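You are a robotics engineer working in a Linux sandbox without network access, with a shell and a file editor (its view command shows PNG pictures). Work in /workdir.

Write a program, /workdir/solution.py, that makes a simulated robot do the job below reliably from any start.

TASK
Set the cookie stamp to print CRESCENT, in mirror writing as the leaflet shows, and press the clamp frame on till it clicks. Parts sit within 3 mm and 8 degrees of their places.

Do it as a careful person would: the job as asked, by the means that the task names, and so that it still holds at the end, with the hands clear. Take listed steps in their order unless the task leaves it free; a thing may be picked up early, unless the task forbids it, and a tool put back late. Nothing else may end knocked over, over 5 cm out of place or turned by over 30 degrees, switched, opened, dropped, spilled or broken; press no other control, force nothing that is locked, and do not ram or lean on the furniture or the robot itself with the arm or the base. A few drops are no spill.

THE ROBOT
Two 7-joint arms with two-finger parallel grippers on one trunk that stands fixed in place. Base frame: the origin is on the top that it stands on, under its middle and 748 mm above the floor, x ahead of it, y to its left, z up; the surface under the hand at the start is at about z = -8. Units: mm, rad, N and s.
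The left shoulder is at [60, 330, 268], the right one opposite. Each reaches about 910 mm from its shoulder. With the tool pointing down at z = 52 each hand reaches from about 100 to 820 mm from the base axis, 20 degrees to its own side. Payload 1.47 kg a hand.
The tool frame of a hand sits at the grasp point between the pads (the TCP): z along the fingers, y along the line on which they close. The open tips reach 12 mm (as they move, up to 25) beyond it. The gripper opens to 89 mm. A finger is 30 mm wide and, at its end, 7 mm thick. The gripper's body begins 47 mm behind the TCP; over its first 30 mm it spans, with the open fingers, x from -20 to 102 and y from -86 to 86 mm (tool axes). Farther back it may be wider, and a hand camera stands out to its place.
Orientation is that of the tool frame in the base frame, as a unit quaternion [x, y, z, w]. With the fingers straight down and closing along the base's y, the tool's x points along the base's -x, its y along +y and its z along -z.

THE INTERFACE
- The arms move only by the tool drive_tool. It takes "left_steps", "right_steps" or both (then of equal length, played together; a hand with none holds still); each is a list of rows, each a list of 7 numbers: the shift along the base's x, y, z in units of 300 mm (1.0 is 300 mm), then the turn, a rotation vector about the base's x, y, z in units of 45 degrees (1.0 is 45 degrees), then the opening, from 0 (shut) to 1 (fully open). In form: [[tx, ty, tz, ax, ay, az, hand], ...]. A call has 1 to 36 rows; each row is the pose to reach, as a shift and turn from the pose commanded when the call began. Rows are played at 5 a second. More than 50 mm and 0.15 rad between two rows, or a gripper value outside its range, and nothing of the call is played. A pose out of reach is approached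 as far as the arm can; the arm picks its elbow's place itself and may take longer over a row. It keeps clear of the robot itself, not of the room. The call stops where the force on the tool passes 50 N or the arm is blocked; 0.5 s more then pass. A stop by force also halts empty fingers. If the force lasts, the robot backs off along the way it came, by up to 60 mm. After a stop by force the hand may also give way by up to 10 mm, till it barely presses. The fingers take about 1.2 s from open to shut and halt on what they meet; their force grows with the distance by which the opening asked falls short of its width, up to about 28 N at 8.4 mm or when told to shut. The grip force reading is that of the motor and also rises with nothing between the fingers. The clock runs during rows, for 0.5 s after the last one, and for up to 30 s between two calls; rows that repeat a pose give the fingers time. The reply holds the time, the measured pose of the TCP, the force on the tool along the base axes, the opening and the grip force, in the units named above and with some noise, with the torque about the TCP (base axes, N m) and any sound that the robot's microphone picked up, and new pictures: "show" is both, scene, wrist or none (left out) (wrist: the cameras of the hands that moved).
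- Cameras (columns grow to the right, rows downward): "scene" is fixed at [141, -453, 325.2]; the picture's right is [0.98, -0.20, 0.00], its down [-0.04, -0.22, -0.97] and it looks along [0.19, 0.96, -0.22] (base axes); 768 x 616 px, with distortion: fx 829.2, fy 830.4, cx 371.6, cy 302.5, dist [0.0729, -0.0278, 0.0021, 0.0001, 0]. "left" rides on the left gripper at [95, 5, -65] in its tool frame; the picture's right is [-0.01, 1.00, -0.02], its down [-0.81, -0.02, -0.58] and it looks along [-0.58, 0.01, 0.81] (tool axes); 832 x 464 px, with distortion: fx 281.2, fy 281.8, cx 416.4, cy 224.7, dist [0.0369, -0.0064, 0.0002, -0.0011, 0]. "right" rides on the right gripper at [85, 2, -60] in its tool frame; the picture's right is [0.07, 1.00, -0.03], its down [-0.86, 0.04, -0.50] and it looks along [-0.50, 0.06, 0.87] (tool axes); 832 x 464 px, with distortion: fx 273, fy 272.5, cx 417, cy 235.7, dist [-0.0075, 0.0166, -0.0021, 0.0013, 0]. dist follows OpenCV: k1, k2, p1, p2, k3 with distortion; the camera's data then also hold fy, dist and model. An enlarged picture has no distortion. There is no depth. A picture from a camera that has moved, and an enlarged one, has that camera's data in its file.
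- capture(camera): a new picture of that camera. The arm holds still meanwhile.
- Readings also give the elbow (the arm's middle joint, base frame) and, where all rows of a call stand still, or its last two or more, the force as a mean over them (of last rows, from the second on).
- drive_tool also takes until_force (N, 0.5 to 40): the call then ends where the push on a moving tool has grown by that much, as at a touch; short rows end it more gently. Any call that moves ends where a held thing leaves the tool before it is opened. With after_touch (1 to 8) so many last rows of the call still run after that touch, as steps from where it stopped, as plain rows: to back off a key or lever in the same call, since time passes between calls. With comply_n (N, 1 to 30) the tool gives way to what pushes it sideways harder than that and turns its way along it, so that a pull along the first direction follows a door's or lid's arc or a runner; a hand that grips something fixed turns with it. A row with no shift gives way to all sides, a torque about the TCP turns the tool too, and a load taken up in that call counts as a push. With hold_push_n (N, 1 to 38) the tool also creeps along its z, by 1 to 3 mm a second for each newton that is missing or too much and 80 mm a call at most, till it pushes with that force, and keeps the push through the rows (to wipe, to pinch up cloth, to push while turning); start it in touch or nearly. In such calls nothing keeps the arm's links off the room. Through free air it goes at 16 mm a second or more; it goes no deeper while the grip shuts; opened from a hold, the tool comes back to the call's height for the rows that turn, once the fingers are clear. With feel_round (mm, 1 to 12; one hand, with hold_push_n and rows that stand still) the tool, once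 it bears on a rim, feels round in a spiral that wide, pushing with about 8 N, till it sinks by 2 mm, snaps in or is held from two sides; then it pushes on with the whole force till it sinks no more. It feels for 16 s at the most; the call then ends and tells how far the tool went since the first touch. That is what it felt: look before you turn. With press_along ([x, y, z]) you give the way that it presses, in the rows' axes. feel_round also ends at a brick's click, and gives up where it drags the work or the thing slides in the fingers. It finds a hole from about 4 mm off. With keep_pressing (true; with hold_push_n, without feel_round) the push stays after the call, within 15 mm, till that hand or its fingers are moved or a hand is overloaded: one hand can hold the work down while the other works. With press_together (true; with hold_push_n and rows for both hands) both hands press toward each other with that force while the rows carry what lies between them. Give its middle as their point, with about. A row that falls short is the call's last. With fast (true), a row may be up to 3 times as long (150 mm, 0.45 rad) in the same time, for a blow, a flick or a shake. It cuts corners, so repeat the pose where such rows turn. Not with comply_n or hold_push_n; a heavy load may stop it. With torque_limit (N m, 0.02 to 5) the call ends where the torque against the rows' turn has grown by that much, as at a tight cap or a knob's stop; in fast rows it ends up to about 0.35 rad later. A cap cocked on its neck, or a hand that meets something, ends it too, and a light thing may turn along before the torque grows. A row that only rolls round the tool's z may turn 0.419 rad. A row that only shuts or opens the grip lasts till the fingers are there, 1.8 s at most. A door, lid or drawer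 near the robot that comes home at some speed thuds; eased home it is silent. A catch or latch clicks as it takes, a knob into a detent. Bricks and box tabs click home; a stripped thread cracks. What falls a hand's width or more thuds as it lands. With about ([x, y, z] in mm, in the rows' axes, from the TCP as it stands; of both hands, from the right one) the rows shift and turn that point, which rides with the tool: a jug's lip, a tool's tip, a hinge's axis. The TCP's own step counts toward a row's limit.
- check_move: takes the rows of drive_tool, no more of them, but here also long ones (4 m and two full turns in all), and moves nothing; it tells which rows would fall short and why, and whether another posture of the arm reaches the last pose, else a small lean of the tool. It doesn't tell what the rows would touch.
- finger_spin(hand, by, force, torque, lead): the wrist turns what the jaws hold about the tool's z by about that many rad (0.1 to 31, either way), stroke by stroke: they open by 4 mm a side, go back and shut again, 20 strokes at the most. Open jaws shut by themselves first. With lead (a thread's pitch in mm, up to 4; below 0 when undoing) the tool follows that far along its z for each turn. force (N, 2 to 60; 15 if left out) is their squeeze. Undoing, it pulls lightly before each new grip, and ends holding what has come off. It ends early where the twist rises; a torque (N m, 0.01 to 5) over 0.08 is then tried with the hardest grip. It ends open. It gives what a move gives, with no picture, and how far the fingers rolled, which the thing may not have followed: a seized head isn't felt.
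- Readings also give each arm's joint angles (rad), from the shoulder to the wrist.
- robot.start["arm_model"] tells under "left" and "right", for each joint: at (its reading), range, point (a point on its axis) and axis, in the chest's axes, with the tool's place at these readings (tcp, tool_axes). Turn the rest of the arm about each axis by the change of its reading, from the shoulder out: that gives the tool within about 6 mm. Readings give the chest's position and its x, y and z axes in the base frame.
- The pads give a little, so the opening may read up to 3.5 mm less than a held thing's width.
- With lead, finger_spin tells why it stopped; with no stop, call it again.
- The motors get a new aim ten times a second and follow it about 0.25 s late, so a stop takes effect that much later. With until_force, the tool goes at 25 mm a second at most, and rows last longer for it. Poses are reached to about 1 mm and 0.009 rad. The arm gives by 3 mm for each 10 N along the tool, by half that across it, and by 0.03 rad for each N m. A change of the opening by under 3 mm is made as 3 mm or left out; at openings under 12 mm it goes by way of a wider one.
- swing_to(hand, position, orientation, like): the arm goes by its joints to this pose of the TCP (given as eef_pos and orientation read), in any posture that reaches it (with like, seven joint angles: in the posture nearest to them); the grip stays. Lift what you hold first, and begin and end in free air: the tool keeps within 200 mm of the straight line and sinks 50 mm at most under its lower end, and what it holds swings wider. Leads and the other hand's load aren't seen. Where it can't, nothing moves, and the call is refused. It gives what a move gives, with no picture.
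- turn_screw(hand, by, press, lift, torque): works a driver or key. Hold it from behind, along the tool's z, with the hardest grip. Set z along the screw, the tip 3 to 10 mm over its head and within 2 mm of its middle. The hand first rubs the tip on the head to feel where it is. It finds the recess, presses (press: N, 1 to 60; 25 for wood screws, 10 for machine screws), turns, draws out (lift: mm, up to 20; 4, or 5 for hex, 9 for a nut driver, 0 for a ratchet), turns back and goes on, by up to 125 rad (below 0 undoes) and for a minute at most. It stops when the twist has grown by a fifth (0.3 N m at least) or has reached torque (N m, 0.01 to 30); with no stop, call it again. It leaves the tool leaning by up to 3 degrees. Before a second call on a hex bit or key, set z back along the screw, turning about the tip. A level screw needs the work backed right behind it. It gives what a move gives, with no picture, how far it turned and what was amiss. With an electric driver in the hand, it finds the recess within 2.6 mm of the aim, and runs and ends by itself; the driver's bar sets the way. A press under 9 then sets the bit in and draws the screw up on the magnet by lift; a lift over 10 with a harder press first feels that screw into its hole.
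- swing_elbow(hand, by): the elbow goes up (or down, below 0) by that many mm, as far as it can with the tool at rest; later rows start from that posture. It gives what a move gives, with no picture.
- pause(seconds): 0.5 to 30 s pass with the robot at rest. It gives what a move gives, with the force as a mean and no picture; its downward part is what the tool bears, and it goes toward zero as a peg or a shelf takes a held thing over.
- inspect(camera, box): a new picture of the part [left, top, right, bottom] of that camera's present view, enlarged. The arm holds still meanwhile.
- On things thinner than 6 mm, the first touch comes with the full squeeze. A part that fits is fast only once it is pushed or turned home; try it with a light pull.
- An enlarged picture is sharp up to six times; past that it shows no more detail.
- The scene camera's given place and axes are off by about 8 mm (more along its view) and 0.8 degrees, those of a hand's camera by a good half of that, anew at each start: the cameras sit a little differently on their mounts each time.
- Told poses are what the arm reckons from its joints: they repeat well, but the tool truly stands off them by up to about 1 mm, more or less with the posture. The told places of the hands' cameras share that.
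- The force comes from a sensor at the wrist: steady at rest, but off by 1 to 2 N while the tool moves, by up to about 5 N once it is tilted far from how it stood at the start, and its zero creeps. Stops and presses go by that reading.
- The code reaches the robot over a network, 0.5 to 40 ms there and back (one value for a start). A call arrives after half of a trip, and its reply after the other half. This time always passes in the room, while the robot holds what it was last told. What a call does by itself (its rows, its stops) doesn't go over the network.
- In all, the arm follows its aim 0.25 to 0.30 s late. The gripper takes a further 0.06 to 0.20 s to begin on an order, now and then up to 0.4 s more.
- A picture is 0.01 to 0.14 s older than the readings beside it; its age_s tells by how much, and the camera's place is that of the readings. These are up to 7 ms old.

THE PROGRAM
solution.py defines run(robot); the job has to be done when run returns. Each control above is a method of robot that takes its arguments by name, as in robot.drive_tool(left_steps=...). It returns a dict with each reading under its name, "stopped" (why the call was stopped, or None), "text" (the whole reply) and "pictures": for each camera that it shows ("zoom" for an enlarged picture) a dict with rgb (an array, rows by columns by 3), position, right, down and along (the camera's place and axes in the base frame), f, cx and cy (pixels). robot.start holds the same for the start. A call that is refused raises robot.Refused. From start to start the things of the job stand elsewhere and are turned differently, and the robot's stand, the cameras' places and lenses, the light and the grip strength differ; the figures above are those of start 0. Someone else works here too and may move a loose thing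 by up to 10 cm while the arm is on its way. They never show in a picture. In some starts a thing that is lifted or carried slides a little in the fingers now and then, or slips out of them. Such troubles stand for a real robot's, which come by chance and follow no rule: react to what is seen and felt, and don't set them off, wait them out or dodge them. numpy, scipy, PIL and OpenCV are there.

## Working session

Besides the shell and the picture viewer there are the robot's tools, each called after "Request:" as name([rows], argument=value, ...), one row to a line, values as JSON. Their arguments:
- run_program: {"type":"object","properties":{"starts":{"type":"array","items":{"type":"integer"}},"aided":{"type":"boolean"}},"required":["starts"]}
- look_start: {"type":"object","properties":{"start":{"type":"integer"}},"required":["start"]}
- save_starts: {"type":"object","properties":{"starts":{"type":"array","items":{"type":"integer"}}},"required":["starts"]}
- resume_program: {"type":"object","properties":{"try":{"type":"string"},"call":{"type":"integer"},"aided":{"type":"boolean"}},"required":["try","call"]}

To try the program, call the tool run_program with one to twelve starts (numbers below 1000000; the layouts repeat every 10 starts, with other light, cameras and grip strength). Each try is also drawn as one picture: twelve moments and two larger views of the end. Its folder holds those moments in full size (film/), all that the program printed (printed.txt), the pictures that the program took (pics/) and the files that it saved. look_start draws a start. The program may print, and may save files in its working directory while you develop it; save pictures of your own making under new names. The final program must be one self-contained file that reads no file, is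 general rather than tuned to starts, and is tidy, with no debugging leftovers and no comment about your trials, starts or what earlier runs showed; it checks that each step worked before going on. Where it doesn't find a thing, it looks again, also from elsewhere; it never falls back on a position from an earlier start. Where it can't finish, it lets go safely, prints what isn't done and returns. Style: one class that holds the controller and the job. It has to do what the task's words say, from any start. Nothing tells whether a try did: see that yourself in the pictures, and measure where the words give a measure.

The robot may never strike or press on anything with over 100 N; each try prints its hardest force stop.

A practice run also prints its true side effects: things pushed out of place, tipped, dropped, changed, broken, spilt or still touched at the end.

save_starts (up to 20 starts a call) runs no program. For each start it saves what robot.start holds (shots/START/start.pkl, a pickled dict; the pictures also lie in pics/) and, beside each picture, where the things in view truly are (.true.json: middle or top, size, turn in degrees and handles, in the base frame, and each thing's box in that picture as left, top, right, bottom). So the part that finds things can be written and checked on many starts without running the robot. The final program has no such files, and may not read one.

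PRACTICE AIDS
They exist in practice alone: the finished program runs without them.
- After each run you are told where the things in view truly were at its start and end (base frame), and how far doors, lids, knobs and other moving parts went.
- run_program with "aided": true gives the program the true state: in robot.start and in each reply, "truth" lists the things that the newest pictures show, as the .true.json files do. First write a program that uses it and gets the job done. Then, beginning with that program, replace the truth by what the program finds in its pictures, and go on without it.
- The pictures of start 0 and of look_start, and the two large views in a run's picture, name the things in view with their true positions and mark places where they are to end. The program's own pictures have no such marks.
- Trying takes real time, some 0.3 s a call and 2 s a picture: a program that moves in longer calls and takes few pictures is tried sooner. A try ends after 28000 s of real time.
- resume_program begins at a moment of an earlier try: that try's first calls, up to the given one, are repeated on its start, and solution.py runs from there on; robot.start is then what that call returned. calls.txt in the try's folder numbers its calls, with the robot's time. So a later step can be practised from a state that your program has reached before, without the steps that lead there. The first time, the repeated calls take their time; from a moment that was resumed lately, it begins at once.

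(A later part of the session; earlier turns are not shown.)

```bash
cd /workdir && ls && wc -l p*.py && cat p1_vision.py
```

```text
B.pkl
B2.pkl
CAL.pkl
TR.pkl
X.pkl
base.py
build.py
dev.py
dimfit.py
dump.py
ed.py
g0.py
items.py
judge.py
kin.py
kk.py
mont.py
p1_vision.py
p2_arm.py
p2_old.py
p3_job.py
p3_old.py
p9_dbg.py
pics
runs
shots
show.py
solution.py
start0
t1.py
t10.py
t11.py
t12.py
t13.py
t14.py
t15.py
t2.py
t20.py
t21.py
t22.py
t3.py
t4.py
t5.py
t6.py
t7.py
t8.py
t9.py
tr.sh
v
x_cal.py
  453 p1_vision.py
  275 p2_arm.py
  246 p2_old.py
  380 p3_job.py
  288 p3_old.py
   25 p9_dbg.py
 1667 total
"""Sets the cookie stamp to CRESCENT in mirror writing and presses the clamp frame on.

The left hand does the job, guided by its own camera. Lengths are in mm and angles in rad.
A pose is a 4x4 matrix in the base frame. The kit's shapes are given for a stamp 160 mm long;
its true size is measured, and the poses of its parts carry that scale.
"""
from collections import namedtuple
from functools import lru_cache
from itertools import product

import cv2
import numpy as np
from scipy.ndimage import gaussian_filter1d, map_coordinates
from scipy.optimize import least_squares
from scipy.spatial.transform import Rotation

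WORD = "CRESCENT"
FRAME = "frame"
STEPS = (*WORD, FRAME)
SYMMETRIC = ("N", "S", FRAME)
X, Y, Z = np.eye(3)

# Stamp: origin in the middle of its top, x away from the yellow end, y toward the letters' heads.
STAMP_HALF = (80.1, 20.5)
STAMP_OVER_TABLE = 43.0
MARK_LENGTH = 11.4
POCKET_PITCH = 17.5
POCKET_HALF = (7.2, 9.45)
POCKET_DEPTH = 6.5
HOLDER_HALF = (93.0, 29.0)
HOLDER_TOP = -18.0
# Letter block: origin in the middle of its sole, y toward the letter's head.
FOOT_HALF = (6.7, 9.27)
FOOT_HEIGHT = 6.8
BODY_HALF = (6.7, 7.2)
BLOCK_HEIGHT = 24.4
STROKE_HEIGHT = 25.0
STROKE_RADIUS = 0.93
# Clamp frame: origin in the middle of its underside; its outline is that of the stamp.
FRAME_HEIGHT = 12.3
WINDOW_HALF = (68.65, 8.0)
TRAY_FLOOR = 4.1
TRAY_HEIGHT = 9.0
LEAFLET_LEAN = 0.52
LEAFLET_DEPTH = 170.0
OPEN = 88.7
PAD_HALF = 15.0
WORK_AREA = ((60, 480), (-80, 700))

# The strokes of the mirrored letters, as seen from above.
GLYPHS = {
    "C": [[(-3.55, 3.55), (-2.1, 4.55), (-0.2, 4.9), (1.6, 4.45), (3, 3.3), (3.9, 1.8), (4.25, 0),
           (3.9, -1.8), (3, -3.3), (1.6, -4.45), (-0.2, -4.9), (-2.1, -4.55), (-3.55, -3.55)]],
    "R": [[(3.8, -5), (3.8, 4.9), (-1.2, 4.9), (-2.5, 4.45), (-3.35, 3.65), (-3.7, 2.35), (-3.4, 1.1),
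           (-2.55, 0.25), (-1.2, -0.2), (3.8, -0.2)], [(-0.15, -0.2), (-3.9, -4.9)]],
    "E": [[(-3.8, 4.95), (3.7, 4.95), (3.7, -4.95), (-3.8, -4.95)], [(3.7, 0), (-2.4, 0)]],
    "S": [[(-3.5, 3.4), (-1.9, 4.65), (0.3, 4.95), (2.5, 4.35), (3.7, 3.1), (3.55, 1.45), (1.95, 0.4),
           (-1.95, -0.4), (-3.55, -1.45), (-3.7, -3.1), (-2.5, -4.35), (-0.3, -4.95), (1.9, -4.65), (3.5, -3.4)]],
    "N": [[(3.8, -5), (3.8, 5), (-3.8, -5), (-3.8, 5)]],
    "T": [[(-4.5, 4.9), (4.5, 4.9)], [(0, 4.9), (0, -5)]],
    "A": [[(-4.2, -5), (0, 5), (4.2, -5)], [(-2.8, -1.8), (2.8, -1.8)]],
    "L": [[(3.7, 5), (3.7, -4.95), (-3.8, -4.95)]],
}

# What falls off across an edge; LIGHT may also rise. LIT and TEAL edges also show where a top meets its wall.
LIGHT, LIT, DARK, YELLOW, TEAL, RED, WARM = range(7)

# A way to move a part: the grasp is the tool's pose in the part's axes, the posture that of the arm over it.
Carry = namedtuple("Carry", "cost start end grasp width opening posture", defaults=[None] * 6)


# ---------------------------------------------------------------- poses

def unit(v):
    return v / np.linalg.norm(v, axis=-1, keepdims=True)


def wrap(angle):
    return (angle + np.pi) % (2 * np.pi) - np.pi


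def pose(place=(0, 0, 0), turn=(0, 0, 0), scale=1.0):
    matrix = np.eye(4)
    matrix[:3, :3] = Rotation.from_rotvec(turn).as_matrix() * scale
    matrix[:3, 3] = place
    return matrix


def apply(matrix, points):
    return np.asarray(points, float) @ matrix[:3, :3].T + matrix[:3, 3]


def rigid(matrix):
    """The pose without its scale."""
    return matrix @ pose(scale=1 / np.linalg.norm(matrix[:3, 0]))


def heading(matrix):
    return np.arctan2(matrix[1, 0], matrix[0, 0])


def distance(one, other):
    """How far apart two poses are, seen from above."""
    return np.linalg.norm((one - other)[:2, 3])


def change_to(start, end):
    """The shift and turn, in the base's axes, that lead from one pose to another."""
    turn = Rotation.from_matrix(rigid(end)[:3, :3] @ rigid(start)[:3, :3].T)
    return np.r_[end[:3, 3] - start[:3, 3], turn.as_rotvec()]


def hand_down(place, yaw, lean=0.0):
    """A tool pose with the fingers down and the camera toward yaw; lean steepens its view."""
    return pose(place, Z * yaw) @ pose(turn=X * np.pi) @ pose(turn=Y * lean)


# ---------------------------------------------------------------- shapes

def rim(a, b, face, other_face, radius, colour, spacing):
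    """Samples of a rounded edge, one per row: axis point, direction, both faces, radius, colour."""
    count = max(1, round(np.linalg.norm(b - a) / spacing))
    points = a + np.outer((np.arange(count) + 0.5) / count, b - a)
    return np.c_[points, np.tile(np.r_[unit(b - a), face, other_face, radius, colour], (count, 1))]


def box(half, low, high, radius, colour, spacing, x=0.0, hollow=False):
    """The edges of a box, or of a window through a plate."""
    middle = np.array([x, 0, (low + high) / 2])
    outward = np.array([-1, -1, 1]) if hollow else np.ones(3)
    inner = np.r_[half, (high - low) / 2] - radius * outward
    edges = [(X, Y, Z), (Y, Z, X)] if hollow else [(X, Y, Z), (Y, Z, X), (Z, X, Y)]
    return np.vstack([rim(middle + (a + b - along) * inner, middle + (a + b + along) * inner,
                          a * outward, b * outward, radius, colour, spacing)
                      for along, u, v in edges for a in (u, -u) for b in (v, -v)])


@lru_cache(maxsize=None)
def strokes(letter):
    """Both flanks of a letter's raised strokes."""
    flanks = []
    for stroke in GLYPHS[letter]:
        points = np.c_[stroke, np.full(len(stroke), STROKE_HEIGHT)]
            side = unit(np.cross(Z, b - a))
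            flanks += [rim(a, b, s, s, STROKE_RADIUS, RED, 0.5) for s in (side, -side)]
    return np.vstack(flanks)


def glyph(letter):
    """The flanks of the strokes, except where another stroke joins or comes close."""
    flanks = strokes(letter)
    beside = flanks[:, :3] + 1.6 * STROKE_RADIUS * flanks[:, 6:9]
    room = np.linalg.norm(beside[:, None] - flanks[:, :3], axis=2).min(axis=1)
    return flanks[room > 1.5 * STROKE_RADIUS]


def corners(half, low, high):
    return np.array([(x * half[0], y * half[1], z) for x in (-1, 1) for y in (-1, 1) for z in (low, high)])


def pocket_x(index):
    return ((len(WORD) - 1) / 2 - index) * POCKET_PITCH


def stamp_shape(first_empty=0):
    """The outline of the stamp's top and the rims of its empty pockets."""
    edges = np.vstack([box(STAMP_HALF, -POCKET_DEPTH, 0, 1.0, DARK, 2.5)]
                      + [box(POCKET_HALF, -POCKET_DEPTH, 0, 0.75, LIT, 2.5, pocket_x(i), hollow=True)
                         for i in range(first_empty, len(WORD))])
    return edges[edges[:, 2] > -1.01]


def frame_shape():
    """The outline of the frame's top and of its window."""
    edges = np.vstack([box(STAMP_HALF, 0, FRAME_HEIGHT, 0.7, TEAL, 1.5),
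                       box(WINDOW_HALF, 0, FRAME_HEIGHT, 0.7, TEAL, 1.5, hollow=True)])
    return edges[edges[:, 2] > FRAME_HEIGHT - 0.71]


def block_shape(letter):
    """The letter and the block's edges, but for those where the foot and the body meet."""
    foot = box(FOOT_HALF, 0, FOOT_HEIGHT, 0.7, LIGHT, 0.6)
    body = box(BODY_HALF, FOOT_HEIGHT, BLOCK_HEIGHT, 0.7, LIGHT, 0.6)
    return np.vstack([glyph(letter), foot[(foot[:, 2] < 3) | (np.abs(foot[:, 1]) > BODY_HALF[1] + 0.5)],
                      body[body[:, 2] > FOOT_HEIGHT + 2]])


def part_shape(name):
    return frame_shape() if name == FRAME else block_shape(name)


def part_boxes(name):
    """The boxes that make a part up, as (half size, low, high)."""
    if name == FRAME:
        return [(STAMP_HALF, 0, FRAME_HEIGHT)]
    return [(FOOT_HALF, 0, FOOT_HEIGHT), (BODY_HALF, 0, STROKE_HEIGHT + STROKE_RADIUS)]


def part_corners(name, where, margin=0.0):
    """The corners of each of a part's boxes, widened by a margin."""
    return [apply(where, corners(np.add(half, margin), low, high)) for half, low, high in part_boxes(name)]


def matches(name, where, place, reach, angle):
    """Whether a part's pose is within reach mm and this angle of a place, or looks the same as one that is."""
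    fold = 2 if name in SYMMETRIC else 1
    return distance(where, place) < reach and abs(wrap(fold * (heading(where) - heading(place)))) < fold * angle


# ---------------------------------------------------------------- pictures

def colour_maps(rgb):
    """How light, dark, yellow, teal, red and warm each pixel is; a clear edge is a step of about 1."""
    r, g, b = cv2.split(cv2.GaussianBlur(rgb.astype(np.float32), (0, 0), 0.8) / 64)
    light = (r + g + b) / 3 + 0.01
    norm = light + 0.2
    return [light, light, -light, (np.minimum(r, g) - b) / norm,
            2 * (np.minimum(g, b) - r) / norm, 1.5 * (r - g - np.abs(g - b)) / norm, (r - b) / norm]


def pixels(view, points):
    local = apply(np.linalg.inv(view["camera"]), points)
    return view["centre"] + view["f"] * local[..., :2] / np.maximum(local[..., 2:], 1.0)


def sample(view, colour, points):
    """A colour map's values where these points show; NaN outside the picture."""
    uv = pixels(view, points)
    return map_coordinates(view["maps"][colour], [uv[..., 1], uv[..., 0]], order=1, cval=np.nan)


def without(view, bodies):
    """The view with what these bodies hide blanked out; each is given by points round it."""
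    blank = np.zeros_like(view["maps"][LIGHT])
    for points in bodies:
        cv2.fillConvexPoly(blank, cv2.convexHull(np.int32(pixels(view, points).round())), np.nan)
    return {**view, "maps": [values + blank for values in view["maps"]]}


def on_level(view, uv, z):
    """The points at height z that show at these pixels."""
    uv = (np.asarray(uv) - view["centre"]) / view["f"]
    rays = uv @ view["camera"][:3, :2].T + view["camera"][:3, 2]
    eye = view["camera"][:3, 3]
    return eye + rays * (z - eye[2]) / np.minimum(rays[..., 2:], -1e-3)


def blobs(view, colour, level, z, smallest, largest):
    """The patches of a colour that cover so many square mm at height z, each as its points."""
    count, labels, stats, _ = cv2.connectedComponentsWithStats(np.uint8(view["maps"][colour] > level))
    for i in range(1, count):
        left, top, width, height, area = stats[i]
        if area >= 12:
            rows, columns = np.nonzero(labels[top:top + height, left:left + width] == i)
            uv = np.c_[columns + left, rows + top]
            a, b, c = on_level(view, uv.mean(axis=0) + [[0, 0], [1, 0], [0, 1]], z)
            if smallest < area * np.linalg.norm(np.cross(b - a, c - a)) < largest:
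                yield on_level(view, uv, z)


def outline(shape, eye):
    """Where the rounded edges show from the eye: points, directions across, and which do show."""
    axis, along, face, other_face = (shape[:, i:i + 3] for i in (0, 3, 6, 9))
    corner, lit = unit(face + other_face), np.isin(shape[:, 13], (LIT, TEAL))
    out = unit(np.cross(along, axis - eye))
    out *= np.sign(np.sum(out * np.where(lit[:, None], corner * (X + Y), corner), axis=1))[:, None]
    grazed = np.minimum(np.sum(out * face, axis=1), np.sum(out * other_face, axis=1)) > 0
    shading_line = unit(corner * (1, 1, 0.22))
    return axis + np.where(grazed[:, None], out, shading_line) * shape[:, 12:13], out, grazed | lit


def trace(view, shape, where, reach):
    """Seeks the shape's outline within reach mm of where it should show.

    Gives the outline's points (in the shape's axes), the normals of the planes of sight in
    which they were found (in the camera's axes), and how many points were sought.
    """
    eye = apply(np.linalg.inv(where), view["camera"][:3, 3])
    points, out, shows = outline(shape, eye)
    step = 0.5 * np.median(np.linalg.norm(points - eye, axis=1)) / view["f"]
    offsets = step * np.arange(-round(reach / step) - 5, round(reach / step) + 6)
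    across = apply(where, points[:, None] + out[:, None] * offsets[:, None])
    values = np.full(across.shape[:2], np.nan)
    for colour in np.unique(shape[:, 13]):
        chosen = shows & (shape[:, 13] == colour)
        values[chosen] = sample(view, int(colour), across[chosen])
    sought = np.isfinite(values).all(axis=1)
    fall = -gaussian_filter1d(np.nan_to_num(values), 1.5, axis=1, order=1, mode="nearest")
    fall = np.where(shape[:, 13:] == LIGHT, np.abs(fall), fall)
    best = 1 + np.argmax((fall * np.exp(-0.7 * (offsets / offsets[-1]) ** 2))[:, 1:-1], axis=1)
    rows = np.arange(len(shape))
    for _ in range(2):
        uphill = np.argmax([fall[rows, best + i] for i in (-1, 0, 1)], axis=0) - 1
        best = np.clip(best + uphill, 1, len(offsets) - 2)
    before, peak, after = (fall[rows, best + i] for i in (-1, 0, 1))
    found = sought & (peak > 0.007) & (peak > np.maximum(before, after))
    between = 0.5 * (after - before) / np.maximum(2 * peak - before - after, 1e-9)
    seen = points + out * (offsets[best] + step * between)[:, None]
    normals = np.cross(shape[:, 3:6], seen - eye) @ where[:3, :3].T @ view["camera"][:3, :3]
    return points[found], unit(normals[found]), int(sought.sum())


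def misfit(camera, where, traced):
    """By how many mm the traced points miss their planes of sight."""
    points, normals, _ = traced
    return np.sum(apply(np.linalg.inv(camera) @ where, points) * normals, axis=1)


def fit(views, shape, guess, slack, reaches):
    """Refines a pose that is known to within slack (three shifts and three turns in its own axes).

    Gives the pose and the share of the outline that was found in its place.
    """
    def varied(change):
        return guess @ pose(*(change * slack).reshape(2, 3))

    def misses(change):
        return np.concatenate([misfit(v["camera"], varied(change), t) for v, t in zip(views, traces)])

    change = np.zeros(6)
    for reach in reaches:
        traces = [trace(view, shape, varied(change), reach) for view in views]
        tolerance = max(0.1, reach / 5)
        change = least_squares(lambda c: np.r_[softened(misses(c) / tolerance), 2 * c], change).x
    fitting = np.sum(np.abs(misses(change)) < 2.5 * tolerance)
    return varied(change), fitting / max(30, sum(t[2] for t in traces))


def softened(errors):
    """Errors rescaled so that their squares give little weight to outliers."""
    return np.sign(errors) * np.sqrt(np.log1p(errors ** 2))


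def support(view, shape, guesses, width):
    """For each of many similar poses, how much of the shape's outline shows within width mm of it."""
    guesses = np.asarray(guesses)
    eye = apply(np.linalg.inv(guesses[len(guesses) // 2]), view["camera"][:3, 3])
    points, out, shows = outline(shape, eye)
    total = 0
    for colour in np.unique(shape[:, 13]):
        chosen = shows & (shape[:, 13] == colour)
        inside, outside = (sample(view, int(colour), (points + side * out)[chosen]
                                  @ guesses[:, :3, :3].transpose(0, 2, 1) + guesses[:, None, :3, 3])
                           for side in (-width, width))
        total += np.nansum(np.tanh((inside - outside) / 0.12), axis=1)
    return total / shows.sum()


def find_stamp(view, z):
    """The best fitting row of pockets beside a yellow mark at about height z, and how well it fits."""
    shape = stamp_shape()
    to_middle = pose(X * (STAMP_HALF[0] - MARK_LENGTH / 2))
    variants = np.array([pose((x, y, 0), scale=size) @ to_middle for size in np.arange(0.84, 1.17, 0.012)
                         for x in (-3, -1.5, 0, 1.5) for y in (-1.5, 0, 1.5)])
    yaws = np.radians(np.arange(0, 360, 1.0))
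    best = None, 0.0
    for patch in blobs(view, YELLOW, 0.7 * np.percentile(view["maps"][YELLOW], 99.98), z, 70, 700):
        mark = np.median(patch, axis=0)
        if mark[0] > WORK_AREA[0][1]:
            continue
        rays = [pose(mark, Z * yaw) for yaw in yaws]
        rays.sort(key=lambda ray: -support(view, shape[::3], ray @ variants[7::12], 1.5).max())
        scores = np.array([support(view, shape, ray @ variants, 1.0) for ray in rays[:8]])
        if scores.max() > 0.2:
            ray, variant = np.unravel_index(scores.argmax(), scores.shape)
            found = fit([view], shape, rays[ray] @ variants[variant], (9, 9, 9, 0.01, 0.01, 0.1), (2.5, 1.5, 1.2))
            best = max(best, found, key=lambda f: f[1])
    return best


def read_letter(view, middle, size):
    """Matches the glyphs to the red patch round a point: how well the best does, its letter and its block's pose."""
    grid = np.mgrid[-6:6.1:0.6, -6.6:6.7:0.6].reshape(2, -1).T
    grid = np.c_[grid, np.full(len(grid), STROKE_HEIGHT)]
    turns = np.array([pose(middle, Z * yaw, size) for yaw in np.radians(np.arange(0, 360, 5))])
    readings = []
    for letter in GLYPHS:
        to_stroke = np.linalg.norm(grid[:, None, :2] - strokes(letter)[:, :2], axis=2).min(axis=1)
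        ink = 1 / (1 + (to_stroke / STROKE_RADIUS) ** 4)
        poses = turns @ pose(-np.average(grid, axis=0, weights=ink))
        red = sample(view, RED, grid @ poses[:, :3, :3].transpose(0, 2, 1) + poses[:, None, :3, 3])
        red = np.fmax(red, 0) + 1e-6 * ink[::-1]
        scores = unit(red - red.mean(axis=1, keepdims=True)) @ unit(ink - ink.mean())
        readings.append((scores.max(), letter, poses[scores.argmax()]))
    return max(readings, key=lambda reading: reading[0])


def find_blocks(view, floor, size):
    """The letter blocks that stand at about this height, as (letter, pose)."""
    patches = [patch for level in (0.3, 0.5, 0.8)
               for patch in blobs(view, RED, level, floor + STROKE_HEIGHT * size, 12, 130)]
    blocks = []
    for score, letter, where in sorted((read_letter(view, patch.mean(axis=0), size) for patch in patches
                                        if 6 < np.ptp(patch, axis=0).max() < 19), key=lambda match: -match[0]):
        if score > 0.7 and all(distance(where, other) > 10 for _, other in blocks):
            blocks.append((letter, where))
    return blocks


def rectangle(patch, z):
    """The pose, at height z, and the half size of the rectangle round a patch."""
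    middle, (a, b), angle = cv2.minAreaRect(np.float32(patch[:, :2]))
    return pose((*middle, z), Z * np.radians(angle + 90 * (b > a))), np.array([max(a, b), min(a, b)]) / 2


def find_frames(view, floor, size):
    """The teal plates with a window that lie at about this height, as (pose, share of the outline found)."""
    for level in np.percentile(view["maps"][TEAL], 99.8) * np.array([0.5, 0.75]):
        for patch in blobs(view, TEAL, level, floor + FRAME_HEIGHT * size, 2500, 11000):
            guess, half = rectangle(patch, floor)
            if abs(half[0] - STAMP_HALF[0] * size) < 12:
                yield fit([view], frame_shape(), guess @ pose(scale=size), (9, 9, 0.5, 0.002, 0.002, 0.1), (7, 4, 2.5, 2))


def find_tray(view, table):
    """The pose and half size of the long tray, or None."""
    for rise in (0.25, 0.15):
        for patch in blobs(view, WARM, np.median(view["maps"][WARM]) + rise, table + TRAY_HEIGHT, 12000, 45000):
            where, half = rectangle(patch, table)
            if half[0] > 5 * half[1]:
                return where, half
    return None


def find_line(view, origin, headings, distances, span, rating):
    """The best rated line on the table, as a point on it and its normal (away from origin)."""
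    best = -np.inf, None, None
    for angle in headings:
        normal = np.array([np.cos(angle), np.sin(angle), 0])
        lines = origin + normal * distances[:, None, None] + np.cross(Z, normal) * span[:, None]
        scores = np.nan_to_num(rating(lambda colour, off: sample(view, colour, lines + normal * off))).mean(axis=1)
        best = max(best, (scores.max(), origin + normal * distances[scores.argmax()], normal), key=lambda b: b[0])
    print("line", best) #DBG
    return best[1:]


def find_bounds(view, origin):
    """The side wall, the leaning leaflet and the wall behind it, each as a point and a normal toward the room."""
    def wall_foot(look):
        return np.clip(np.minimum(look(LIGHT, -12), look(LIGHT, 16)) / look(LIGHT, 0) - 1, -0.4, 0.4) \
            - np.abs(look(YELLOW, -12) - look(YELLOW, 16))

    def sheet_edge(look):
        step = np.minimum(look(LIGHT, 3), look(LIGHT, 22)) / np.maximum(look(LIGHT, -3), look(LIGHT, -14))
        return np.clip(step - 1, 0, 0.2) * (np.abs(look(YELLOW, -14) - look(YELLOW, 22)) < 0.08)

    foot, aside = find_line(view, origin, np.radians(np.arange(60, 120, 0.5)), np.arange(130, 420, 1.5),
                            np.arange(-150, 150, 6), wall_foot)
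    edge, away = find_line(view, origin, np.radians(np.arange(-40, 40, 0.5)), np.arange(90, 340, 1.5),
                           np.arange(-300, 240, 8), sheet_edge)
    return [(foot, -aside), (edge, Z * np.sin(LEAFLET_LEAN) - away * np.cos(LEAFLET_LEAN)),
            (edge + away * LEAFLET_DEPTH, np.cross(Z, aside))]
```

```bash
cd /workdir && cat p2_arm.py
```

```text
# ---------------------------------------------------------------- arm model

def arm_frames(model, joints):
    """For each posture: the tool's pose, a point on each joint's axis, and these axes."""
    joints = np.atleast_2d(joints)
    turns = (joints - model["at"])[:, :, None] * model["axis"]
    turns = Rotation.from_rotvec(turns.reshape(-1, 3)).as_matrix().reshape(-1, 7, 3, 3)
    turn, shift, points, axes = np.tile(np.eye(3), (len(joints), 1, 1)), model["chest"], [], []
    for i, point in enumerate(model["point"]):
        points.append(turn @ point + shift)
        axes.append(turn @ model["axis"][i])
        turn = turn @ turns[:, i]
        shift = points[-1] - turn @ point
    tools = np.tile(np.eye(4), (len(joints), 1, 1))
    tools[:, :3, :3], tools[:, :3, 3] = turn @ model["tool_axes"].T, turn @ model["tcp"] + shift
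    return tools, np.stack(points, axis=1), np.stack(axes, axis=1)


def solve_arm(model, goal, seeds):
    """From each seed, a posture that puts the tool at the goal, and whether one was found."""
    joints = np.array(seeds, float)
    for _ in range(22):
        tools, points, axes = arm_frames(model, joints)
        error = np.c_[(goal[:3, 3] - tools[:, :3, 3]) / 300,
                      Rotation.from_matrix(goal[:3, :3] @ tools[:, :3, :3].transpose(0, 2, 1)).as_rotvec()]
        effect = np.concatenate([np.cross(axes, tools[:, None, :3, 3] - points) / 300, axes], axis=2)
        step = (effect @ np.linalg.solve(effect.transpose(0, 2, 1) @ effect + 1e-3 * np.eye(6),
                                         error[..., None]))[..., 0]
        joints += step / np.maximum(1, 2 * np.abs(step).max(axis=1, keepdims=True))
    return wrap(joints), np.abs(error).max(axis=1) < 1e-3


def joint_room(model, joints):
    """How far each posture stays from the nearest end of a joint's range."""
    return np.minimum(joints - model["range"][:, 0], model["range"][:, 1] - joints).min(axis=-1)


def tip_reach(opening):
    """How far the finger tips reach beyond the TCP; their links are 55 mm long."""
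    return np.sqrt(55 ** 2 - (opening / 2 - 8.85) ** 2) - 30.3


@lru_cache(maxsize=None)
def finger_points(opening):
    """For each finger, points all over its pad and the pad's backing, in tool axes."""
    pad = np.mgrid[-PAD_HALF:PAD_HALF:11j, 0:7:3j, -24:0:7j].reshape(3, -1).T
    backing = np.mgrid[-8.5:8.5:7j, 10:13.5:2j, -48:-8:9j].reshape(3, -1).T
    finger = np.vstack([pad, backing]) + (0, opening / 2, tip_reach(opening))
    return np.array([finger, finger * (1, -1, 1)])


def hand_balls(opening):
    """Balls (x, y, z, radius in tool axes) that enclose the fingers' links, the body and the camera."""
    side = [(x, 32, -130, 21) for x in (-18, 18)] + [(x, 37, -62, 16) for x in (-9, 9)]
    side += [(0, 45 + 0.36 * opening, -48, 12), (0, 42, -162, 14), (93, 5, -77, 21)]
    side += [(-43, 7, z, 14) for z in (-84, -102)]
    side += [(x, opening / 2 + 7, tip_reach(opening), 0) for x in (-PAD_HALF, PAD_HALF)]
    return np.vstack([side, np.multiply(side, (1, -1, 1, 1))])


def arm_balls(points, axes):
    """Middles and radii of balls that enclose the elbow, the forearm and the wrist."""
    elbow, wrist, hinge, forearm, knuckle = points[:, 3], points[:, 5], axes[:, 3], axes[:, 4], axes[:, 5]
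    middles = [elbow + 85 * hinge, elbow - 55 * hinge, wrist + 230 * forearm + 85 * hinge,
               wrist + 230 * forearm - 10 * hinge, wrist + 90 * forearm - 55 * knuckle,
               wrist - 55 * knuckle, wrist + 10 * knuckle]
    return np.stack(middles, axis=1), np.full(len(middles), 47.0)


def camera_pose(picture):
    matrix = np.eye(4)
    matrix[:3] = np.c_[picture["right"], picture["down"], picture["along"], picture["position"]]
    return matrix


class CookieStampJob:
    """The controller and the job. A step that can't be done raises RuntimeError."""

    def __init__(self, robot):
        self.robot = robot
        self.reading = robot.start
        self.aim = self.tool                 # the commanded pose
        self.opening = OPEN                  # the commanded opening
        self.model = {name: np.array(value, float) for name, value in robot.start["arm_model"]["left"].items()}
        self.model["chest"] = np.array(robot.start["chest position"])
        self.model["range"][3, 1], self.model["range"][5, 0] = 3.1, -1.2   # beyond, the arm meets itself
        self.lens = robot.start["pictures"]["left"]
        self.mount = np.linalg.inv(self.tool) @ camera_pose(self.lens)
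        self.correction = np.eye(4)          # from the camera's told pose to its true one
        self.random = np.random.default_rng(0)
        self.bounds = []                     # the walls and the leaflet
        self.stamp = None
        self.size = 1.0
        self.tray = None                     # its pose and half size
        self.parts = []                      # the loose parts, as (name, pose)
        self.done = 0                        # how many parts are in their places
        self.held = None                     # the pose, in tool axes, of the part in the fingers
        self.carry = None                    # the plan by which it was picked up
        self.setbacks = 0                    # how often the present step has gone wrong

    # ------------------------------------------------------------ state

    @property
    def tool(self):
        return pose(self.reading["left_eef_pos"], Rotation.from_quat(self.reading["left_orientation"]).as_rotvec())

    @property
    def joints(self):
        return np.array(self.reading["left_joint angles"])

    @property
    def name(self):
        """The part that is due."""
        return STEPS[self.done]

    @property
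    def load(self):
        """The corners of the part in the fingers, as balls in tool axes."""
        if self.held is None:
            return np.zeros((0, 4))
        return np.pad(np.vstack(part_corners(self.name, self.held)), ((0, 0), (0, 1)))

    @property
    def table(self):
        return self.stamp[2, 3] - STAMP_OVER_TABLE * self.size

    @property
    def skyline(self):
        """The height of the tallest thing that the hand passes over."""
        return self.stamp[2, 3] + (BLOCK_HEIGHT + STROKE_RADIUS - POCKET_DEPTH) * self.size

    # ------------------------------------------------------------ moving

    def drive(self, goal, step=30.0, rest=0, **options):
        """Moves the tool straight to a pose. Tells why it stopped short, or None."""
        change = change_to(self.aim, goal)
        count = max(np.linalg.norm(change[:3]) / step, np.linalg.norm(change[3:]) / 0.12, 1)
        count = min(int(np.ceil(count)), 36 - rest)
        shares = np.minimum(np.arange(1, count + rest + 1) / count, 1)
        rows = [np.r_[s * change[:3] / 300, s * change[3:] / (np.pi / 4), self.opening / OPEN].tolist() for s in shares]
        self.reading = self.robot.drive_tool(left_steps=rows, **options)
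        stopped = self.reading["stopped"] or next((key for key in self.reading if "out of reach" in key), None)
        self.aim = self.tool if stopped else goal
        self.note("drive", goal) #DBG
        return stopped

    def move(self, goal, **options):
        """Drives through what should be free air."""
        if self.drive(goal, **options):
            raise RuntimeError(self.reading["stopped"])

    def grip(self, opening):
        """Sets the opening; a change too small for the gripper is made by way of a wider one."""
        if 0.3 < abs(opening - self.opening) < 3.3:
            self.grip(opening + 8)
        self.opening = opening
        self.drive(self.aim)

    def room(self, joints, opening, floor):
        """For each posture, the least gap between the arm, hand or load and what stands around."""
        tools, points, axes = arm_frames(self.model, joints)
        carried = np.vstack([hand_balls(opening), self.load])
        hand = carried[:, :3] @ tools[:, :3, :3].transpose(0, 2, 1) + tools[:, None, :3, 3]
        links, thickness = arm_balls(points, axes)
        middles, radii = np.concatenate([hand, links], axis=1), np.r_[carried[:, 3], thickness + 12]
        gaps = [(middles - point) @ normal - radii for point, normal in self.bounds]
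        gaps.append(middles[..., 2] - radii - floor)
        gaps.append(np.linalg.norm(middles[..., :2], axis=2) - radii - 55)
        gaps.append(np.linalg.norm((hand - points[:, :1])[..., :2], axis=2) - carried[:, 3] - 66)
        return np.concatenate(gaps, axis=1).min(axis=1)

    def postures(self, goal, opening, near, flipped=None):
        """The clear postures from which the tool can come down to a pose, and their costs from near, best first.

        With the wrist flipped, the hand hangs on the shoulder's side of it and reaches closer in.
        """
        seeds = self.random.uniform((-1.6, -1, -1.6, 1.8, -3, -1.2, -3), (1.6, 0.5, 1.6, 3, 3, 1.2, 3), (160, 7))
        high, found = solve_arm(self.model, self.lifted(goal), np.vstack([seeds, near + self.random.normal(0, 0.2, (20, 7))]))
        found &= (joint_room(self.model, high) > 0.15) & (np.abs(high[:, :3]) < (1.95, 1.3, 2.2)).all(axis=1)
        high = high[found if flipped is None else found & ((high[:, 5] < 0) == flipped)]
        if not len(high):
            return high, np.zeros(0)
        low, found = solve_arm(self.model, goal, high)
        room = np.minimum(self.room(high, opening, -np.inf), self.room(low, opening, -np.inf))
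        slack = np.minimum(joint_room(self.model, high), joint_room(self.model, low))
        cost = (np.linalg.norm((high - near) * (1, 1, 1, 1, 1.5, 1, 0.3), axis=1) + 3 * high[:, 1] ** 2
                + np.maximum(0, 40 - room) / 12 + 5 * np.maximum(0, 0.4 - slack))
        order = [i for i in np.argsort(cost) if found[i] and room[i] > 6 and slack[i] > 0.1]
        return high[order], cost[order]

    def find_way(self, end):
        """Postures that lead from here to the posture end, clear of everything; None if there are none."""
        start, width = self.joints, self.reading["left_width"]
        shares = np.linspace(0, 1, 21)[:, None]
        bends = self.random.normal(0, 1, (300, 7)) * np.linspace(0, 0.6, 300)[:, None] * (1, 1, 1, 1, 1, 1, 2)
        ways = start + shares * (end - start) + np.sin(np.pi * shares) * bends[:, None]
        room = self.room(ways.reshape(-1, 7), width, self.skyline - 16).reshape(len(ways), -1)
        needed = np.minimum(20, np.minimum(room[0, 0] + 30 * shares, room[0, -1] + 30 * shares[::-1]) - 3)[:, 0]
        clear = (room >= needed).all(axis=1) & (joint_room(self.model, ways[:, 2:]) > 0.08).all(axis=1)
        if not clear.any():
            return None
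        ways, bends = ways[clear], bends[clear]
        tracks = arm_frames(self.model, ways.reshape(-1, 7))[0][:, :3, 3].reshape(len(ways), -1, 3)
        lengths = np.linalg.norm(np.diff(tracks, axis=1), axis=2).sum(axis=1)
        best = np.argmin(lengths + 300 * np.linalg.norm(bends, axis=1))
        simple = not bends[best].any() and np.abs(end - start)[:6].max() < 1
        return ways[best][-1:] if simple else ways[best][5::5]

    def travel(self, goal, flipped=None, like=None):
        """Brings the tool over a pose, above the skyline and with the elbow off the wall, if there is a way."""
        self.rise()
        ends, _ = self.postures(goal, self.reading["left_width"], self.joints if like is None else like, flipped)
        for end in ends[[i for i in (0, 1, 3, 6, 10, 16, 25) if i < len(ends)]]:
            way = self.find_way(end)
            if way is not None and all(self.swing(joints) for joints in way):
                return True
            print("  no way to", end.round(2), way is None) #DBG
        return False

    def swing(self, joints):
        goal = arm_frames(self.model, joints)[0][0]
        try:
            self.reading = self.robot.swing_to(hand="left", position=goal[:3, 3].tolist(), like=joints.tolist(),
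                                               orientation=Rotation.from_matrix(goal[:3, :3]).as_quat().tolist())
        except self.robot.Refused:
            print("  refused", joints.round(2), goal[:3, 3].round(), sys.exc_info()[1]) #DBG
            return False
        self.aim = self.tool if self.reading["stopped"] else goal
        self.note("swing %s off %.2f" % (joints.round(2), np.abs(joints - self.joints).max()), goal) #DBG
        if self.reading["stopped"]:
            raise RuntimeError(self.reading["stopped"])
        return True

    def lifted(self, tool):
        """The tool pose, raised till the hand and what it may hold are above the skyline."""
        balls = hand_balls(2 * BODY_HALF[1])
        lows = np.r_[apply(tool, balls[:, :3])[:, 2] - balls[:, 3] - 14, apply(tool, self.load[:, :3])[:, 2]]
        return pose(Z * max(0, self.skyline + 10 - lows.min())) @ tool

    def rise(self):
        goal = self.lifted(self.aim)
        if goal[2, 3] > self.aim[2, 3] + 2:
            self.move(goal, step=15)

    # ------------------------------------------------------------ looking

    def look(self, points=None):
        """A picture from the hand's camera, enlarged as far as these points still fit in it."""
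        low, high = np.zeros(2), np.array(self.lens["rgb"].shape[1::-1], float)
        if points is not None:
            local = apply(np.linalg.inv(self.tool @ self.mount @ self.correction), points)
            local = np.clip(local / np.maximum(local[:, 2:], 1), -1.6, 1.6)
            lens = np.array([[self.lens["f"], 0, self.lens["cx"]], [0, self.lens["f"], self.lens["cy"]], Z])
            uv = cv2.projectPoints(local, np.zeros(3), np.zeros(3), lens, self.lens.get("dist"))[0][:, 0]
            uv = np.clip(uv, low, high)
            span = high * np.clip((np.ptp(uv, axis=0) / high).max(), 1 / 6, 1)
            low = np.clip((uv.min(axis=0) + uv.max(axis=0) - span) / 2, 0, high - span)
            high = low + span
        self.reading = {**self.reading, **self.robot.pause(seconds=0.5)}
        picture = self.robot.inspect(camera="left", box=[round(v) for v in (*low, *high)])["pictures"]["zoom"]
        told = camera_pose(picture)
        self.keep(picture) #DBG
        return {"told": told, "camera": told @ self.correction, "f": picture["f"],
                "centre": np.array([picture["cx"], picture["cy"]]), "maps": colour_maps(picture["rgb"]),
                "fingers": apply(self.tool, finger_points(self.reading["left_width"]))}

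    def look_at(self, where, half):
        """A picture of a rectangle round a pose."""
        return self.look(apply(where, corners(half, 0, 0)))

    def look_at_part(self, where, margin):
        """A picture of the part that is due, at this pose."""
        return self.look(np.vstack(part_corners(self.name, where, margin)))
```

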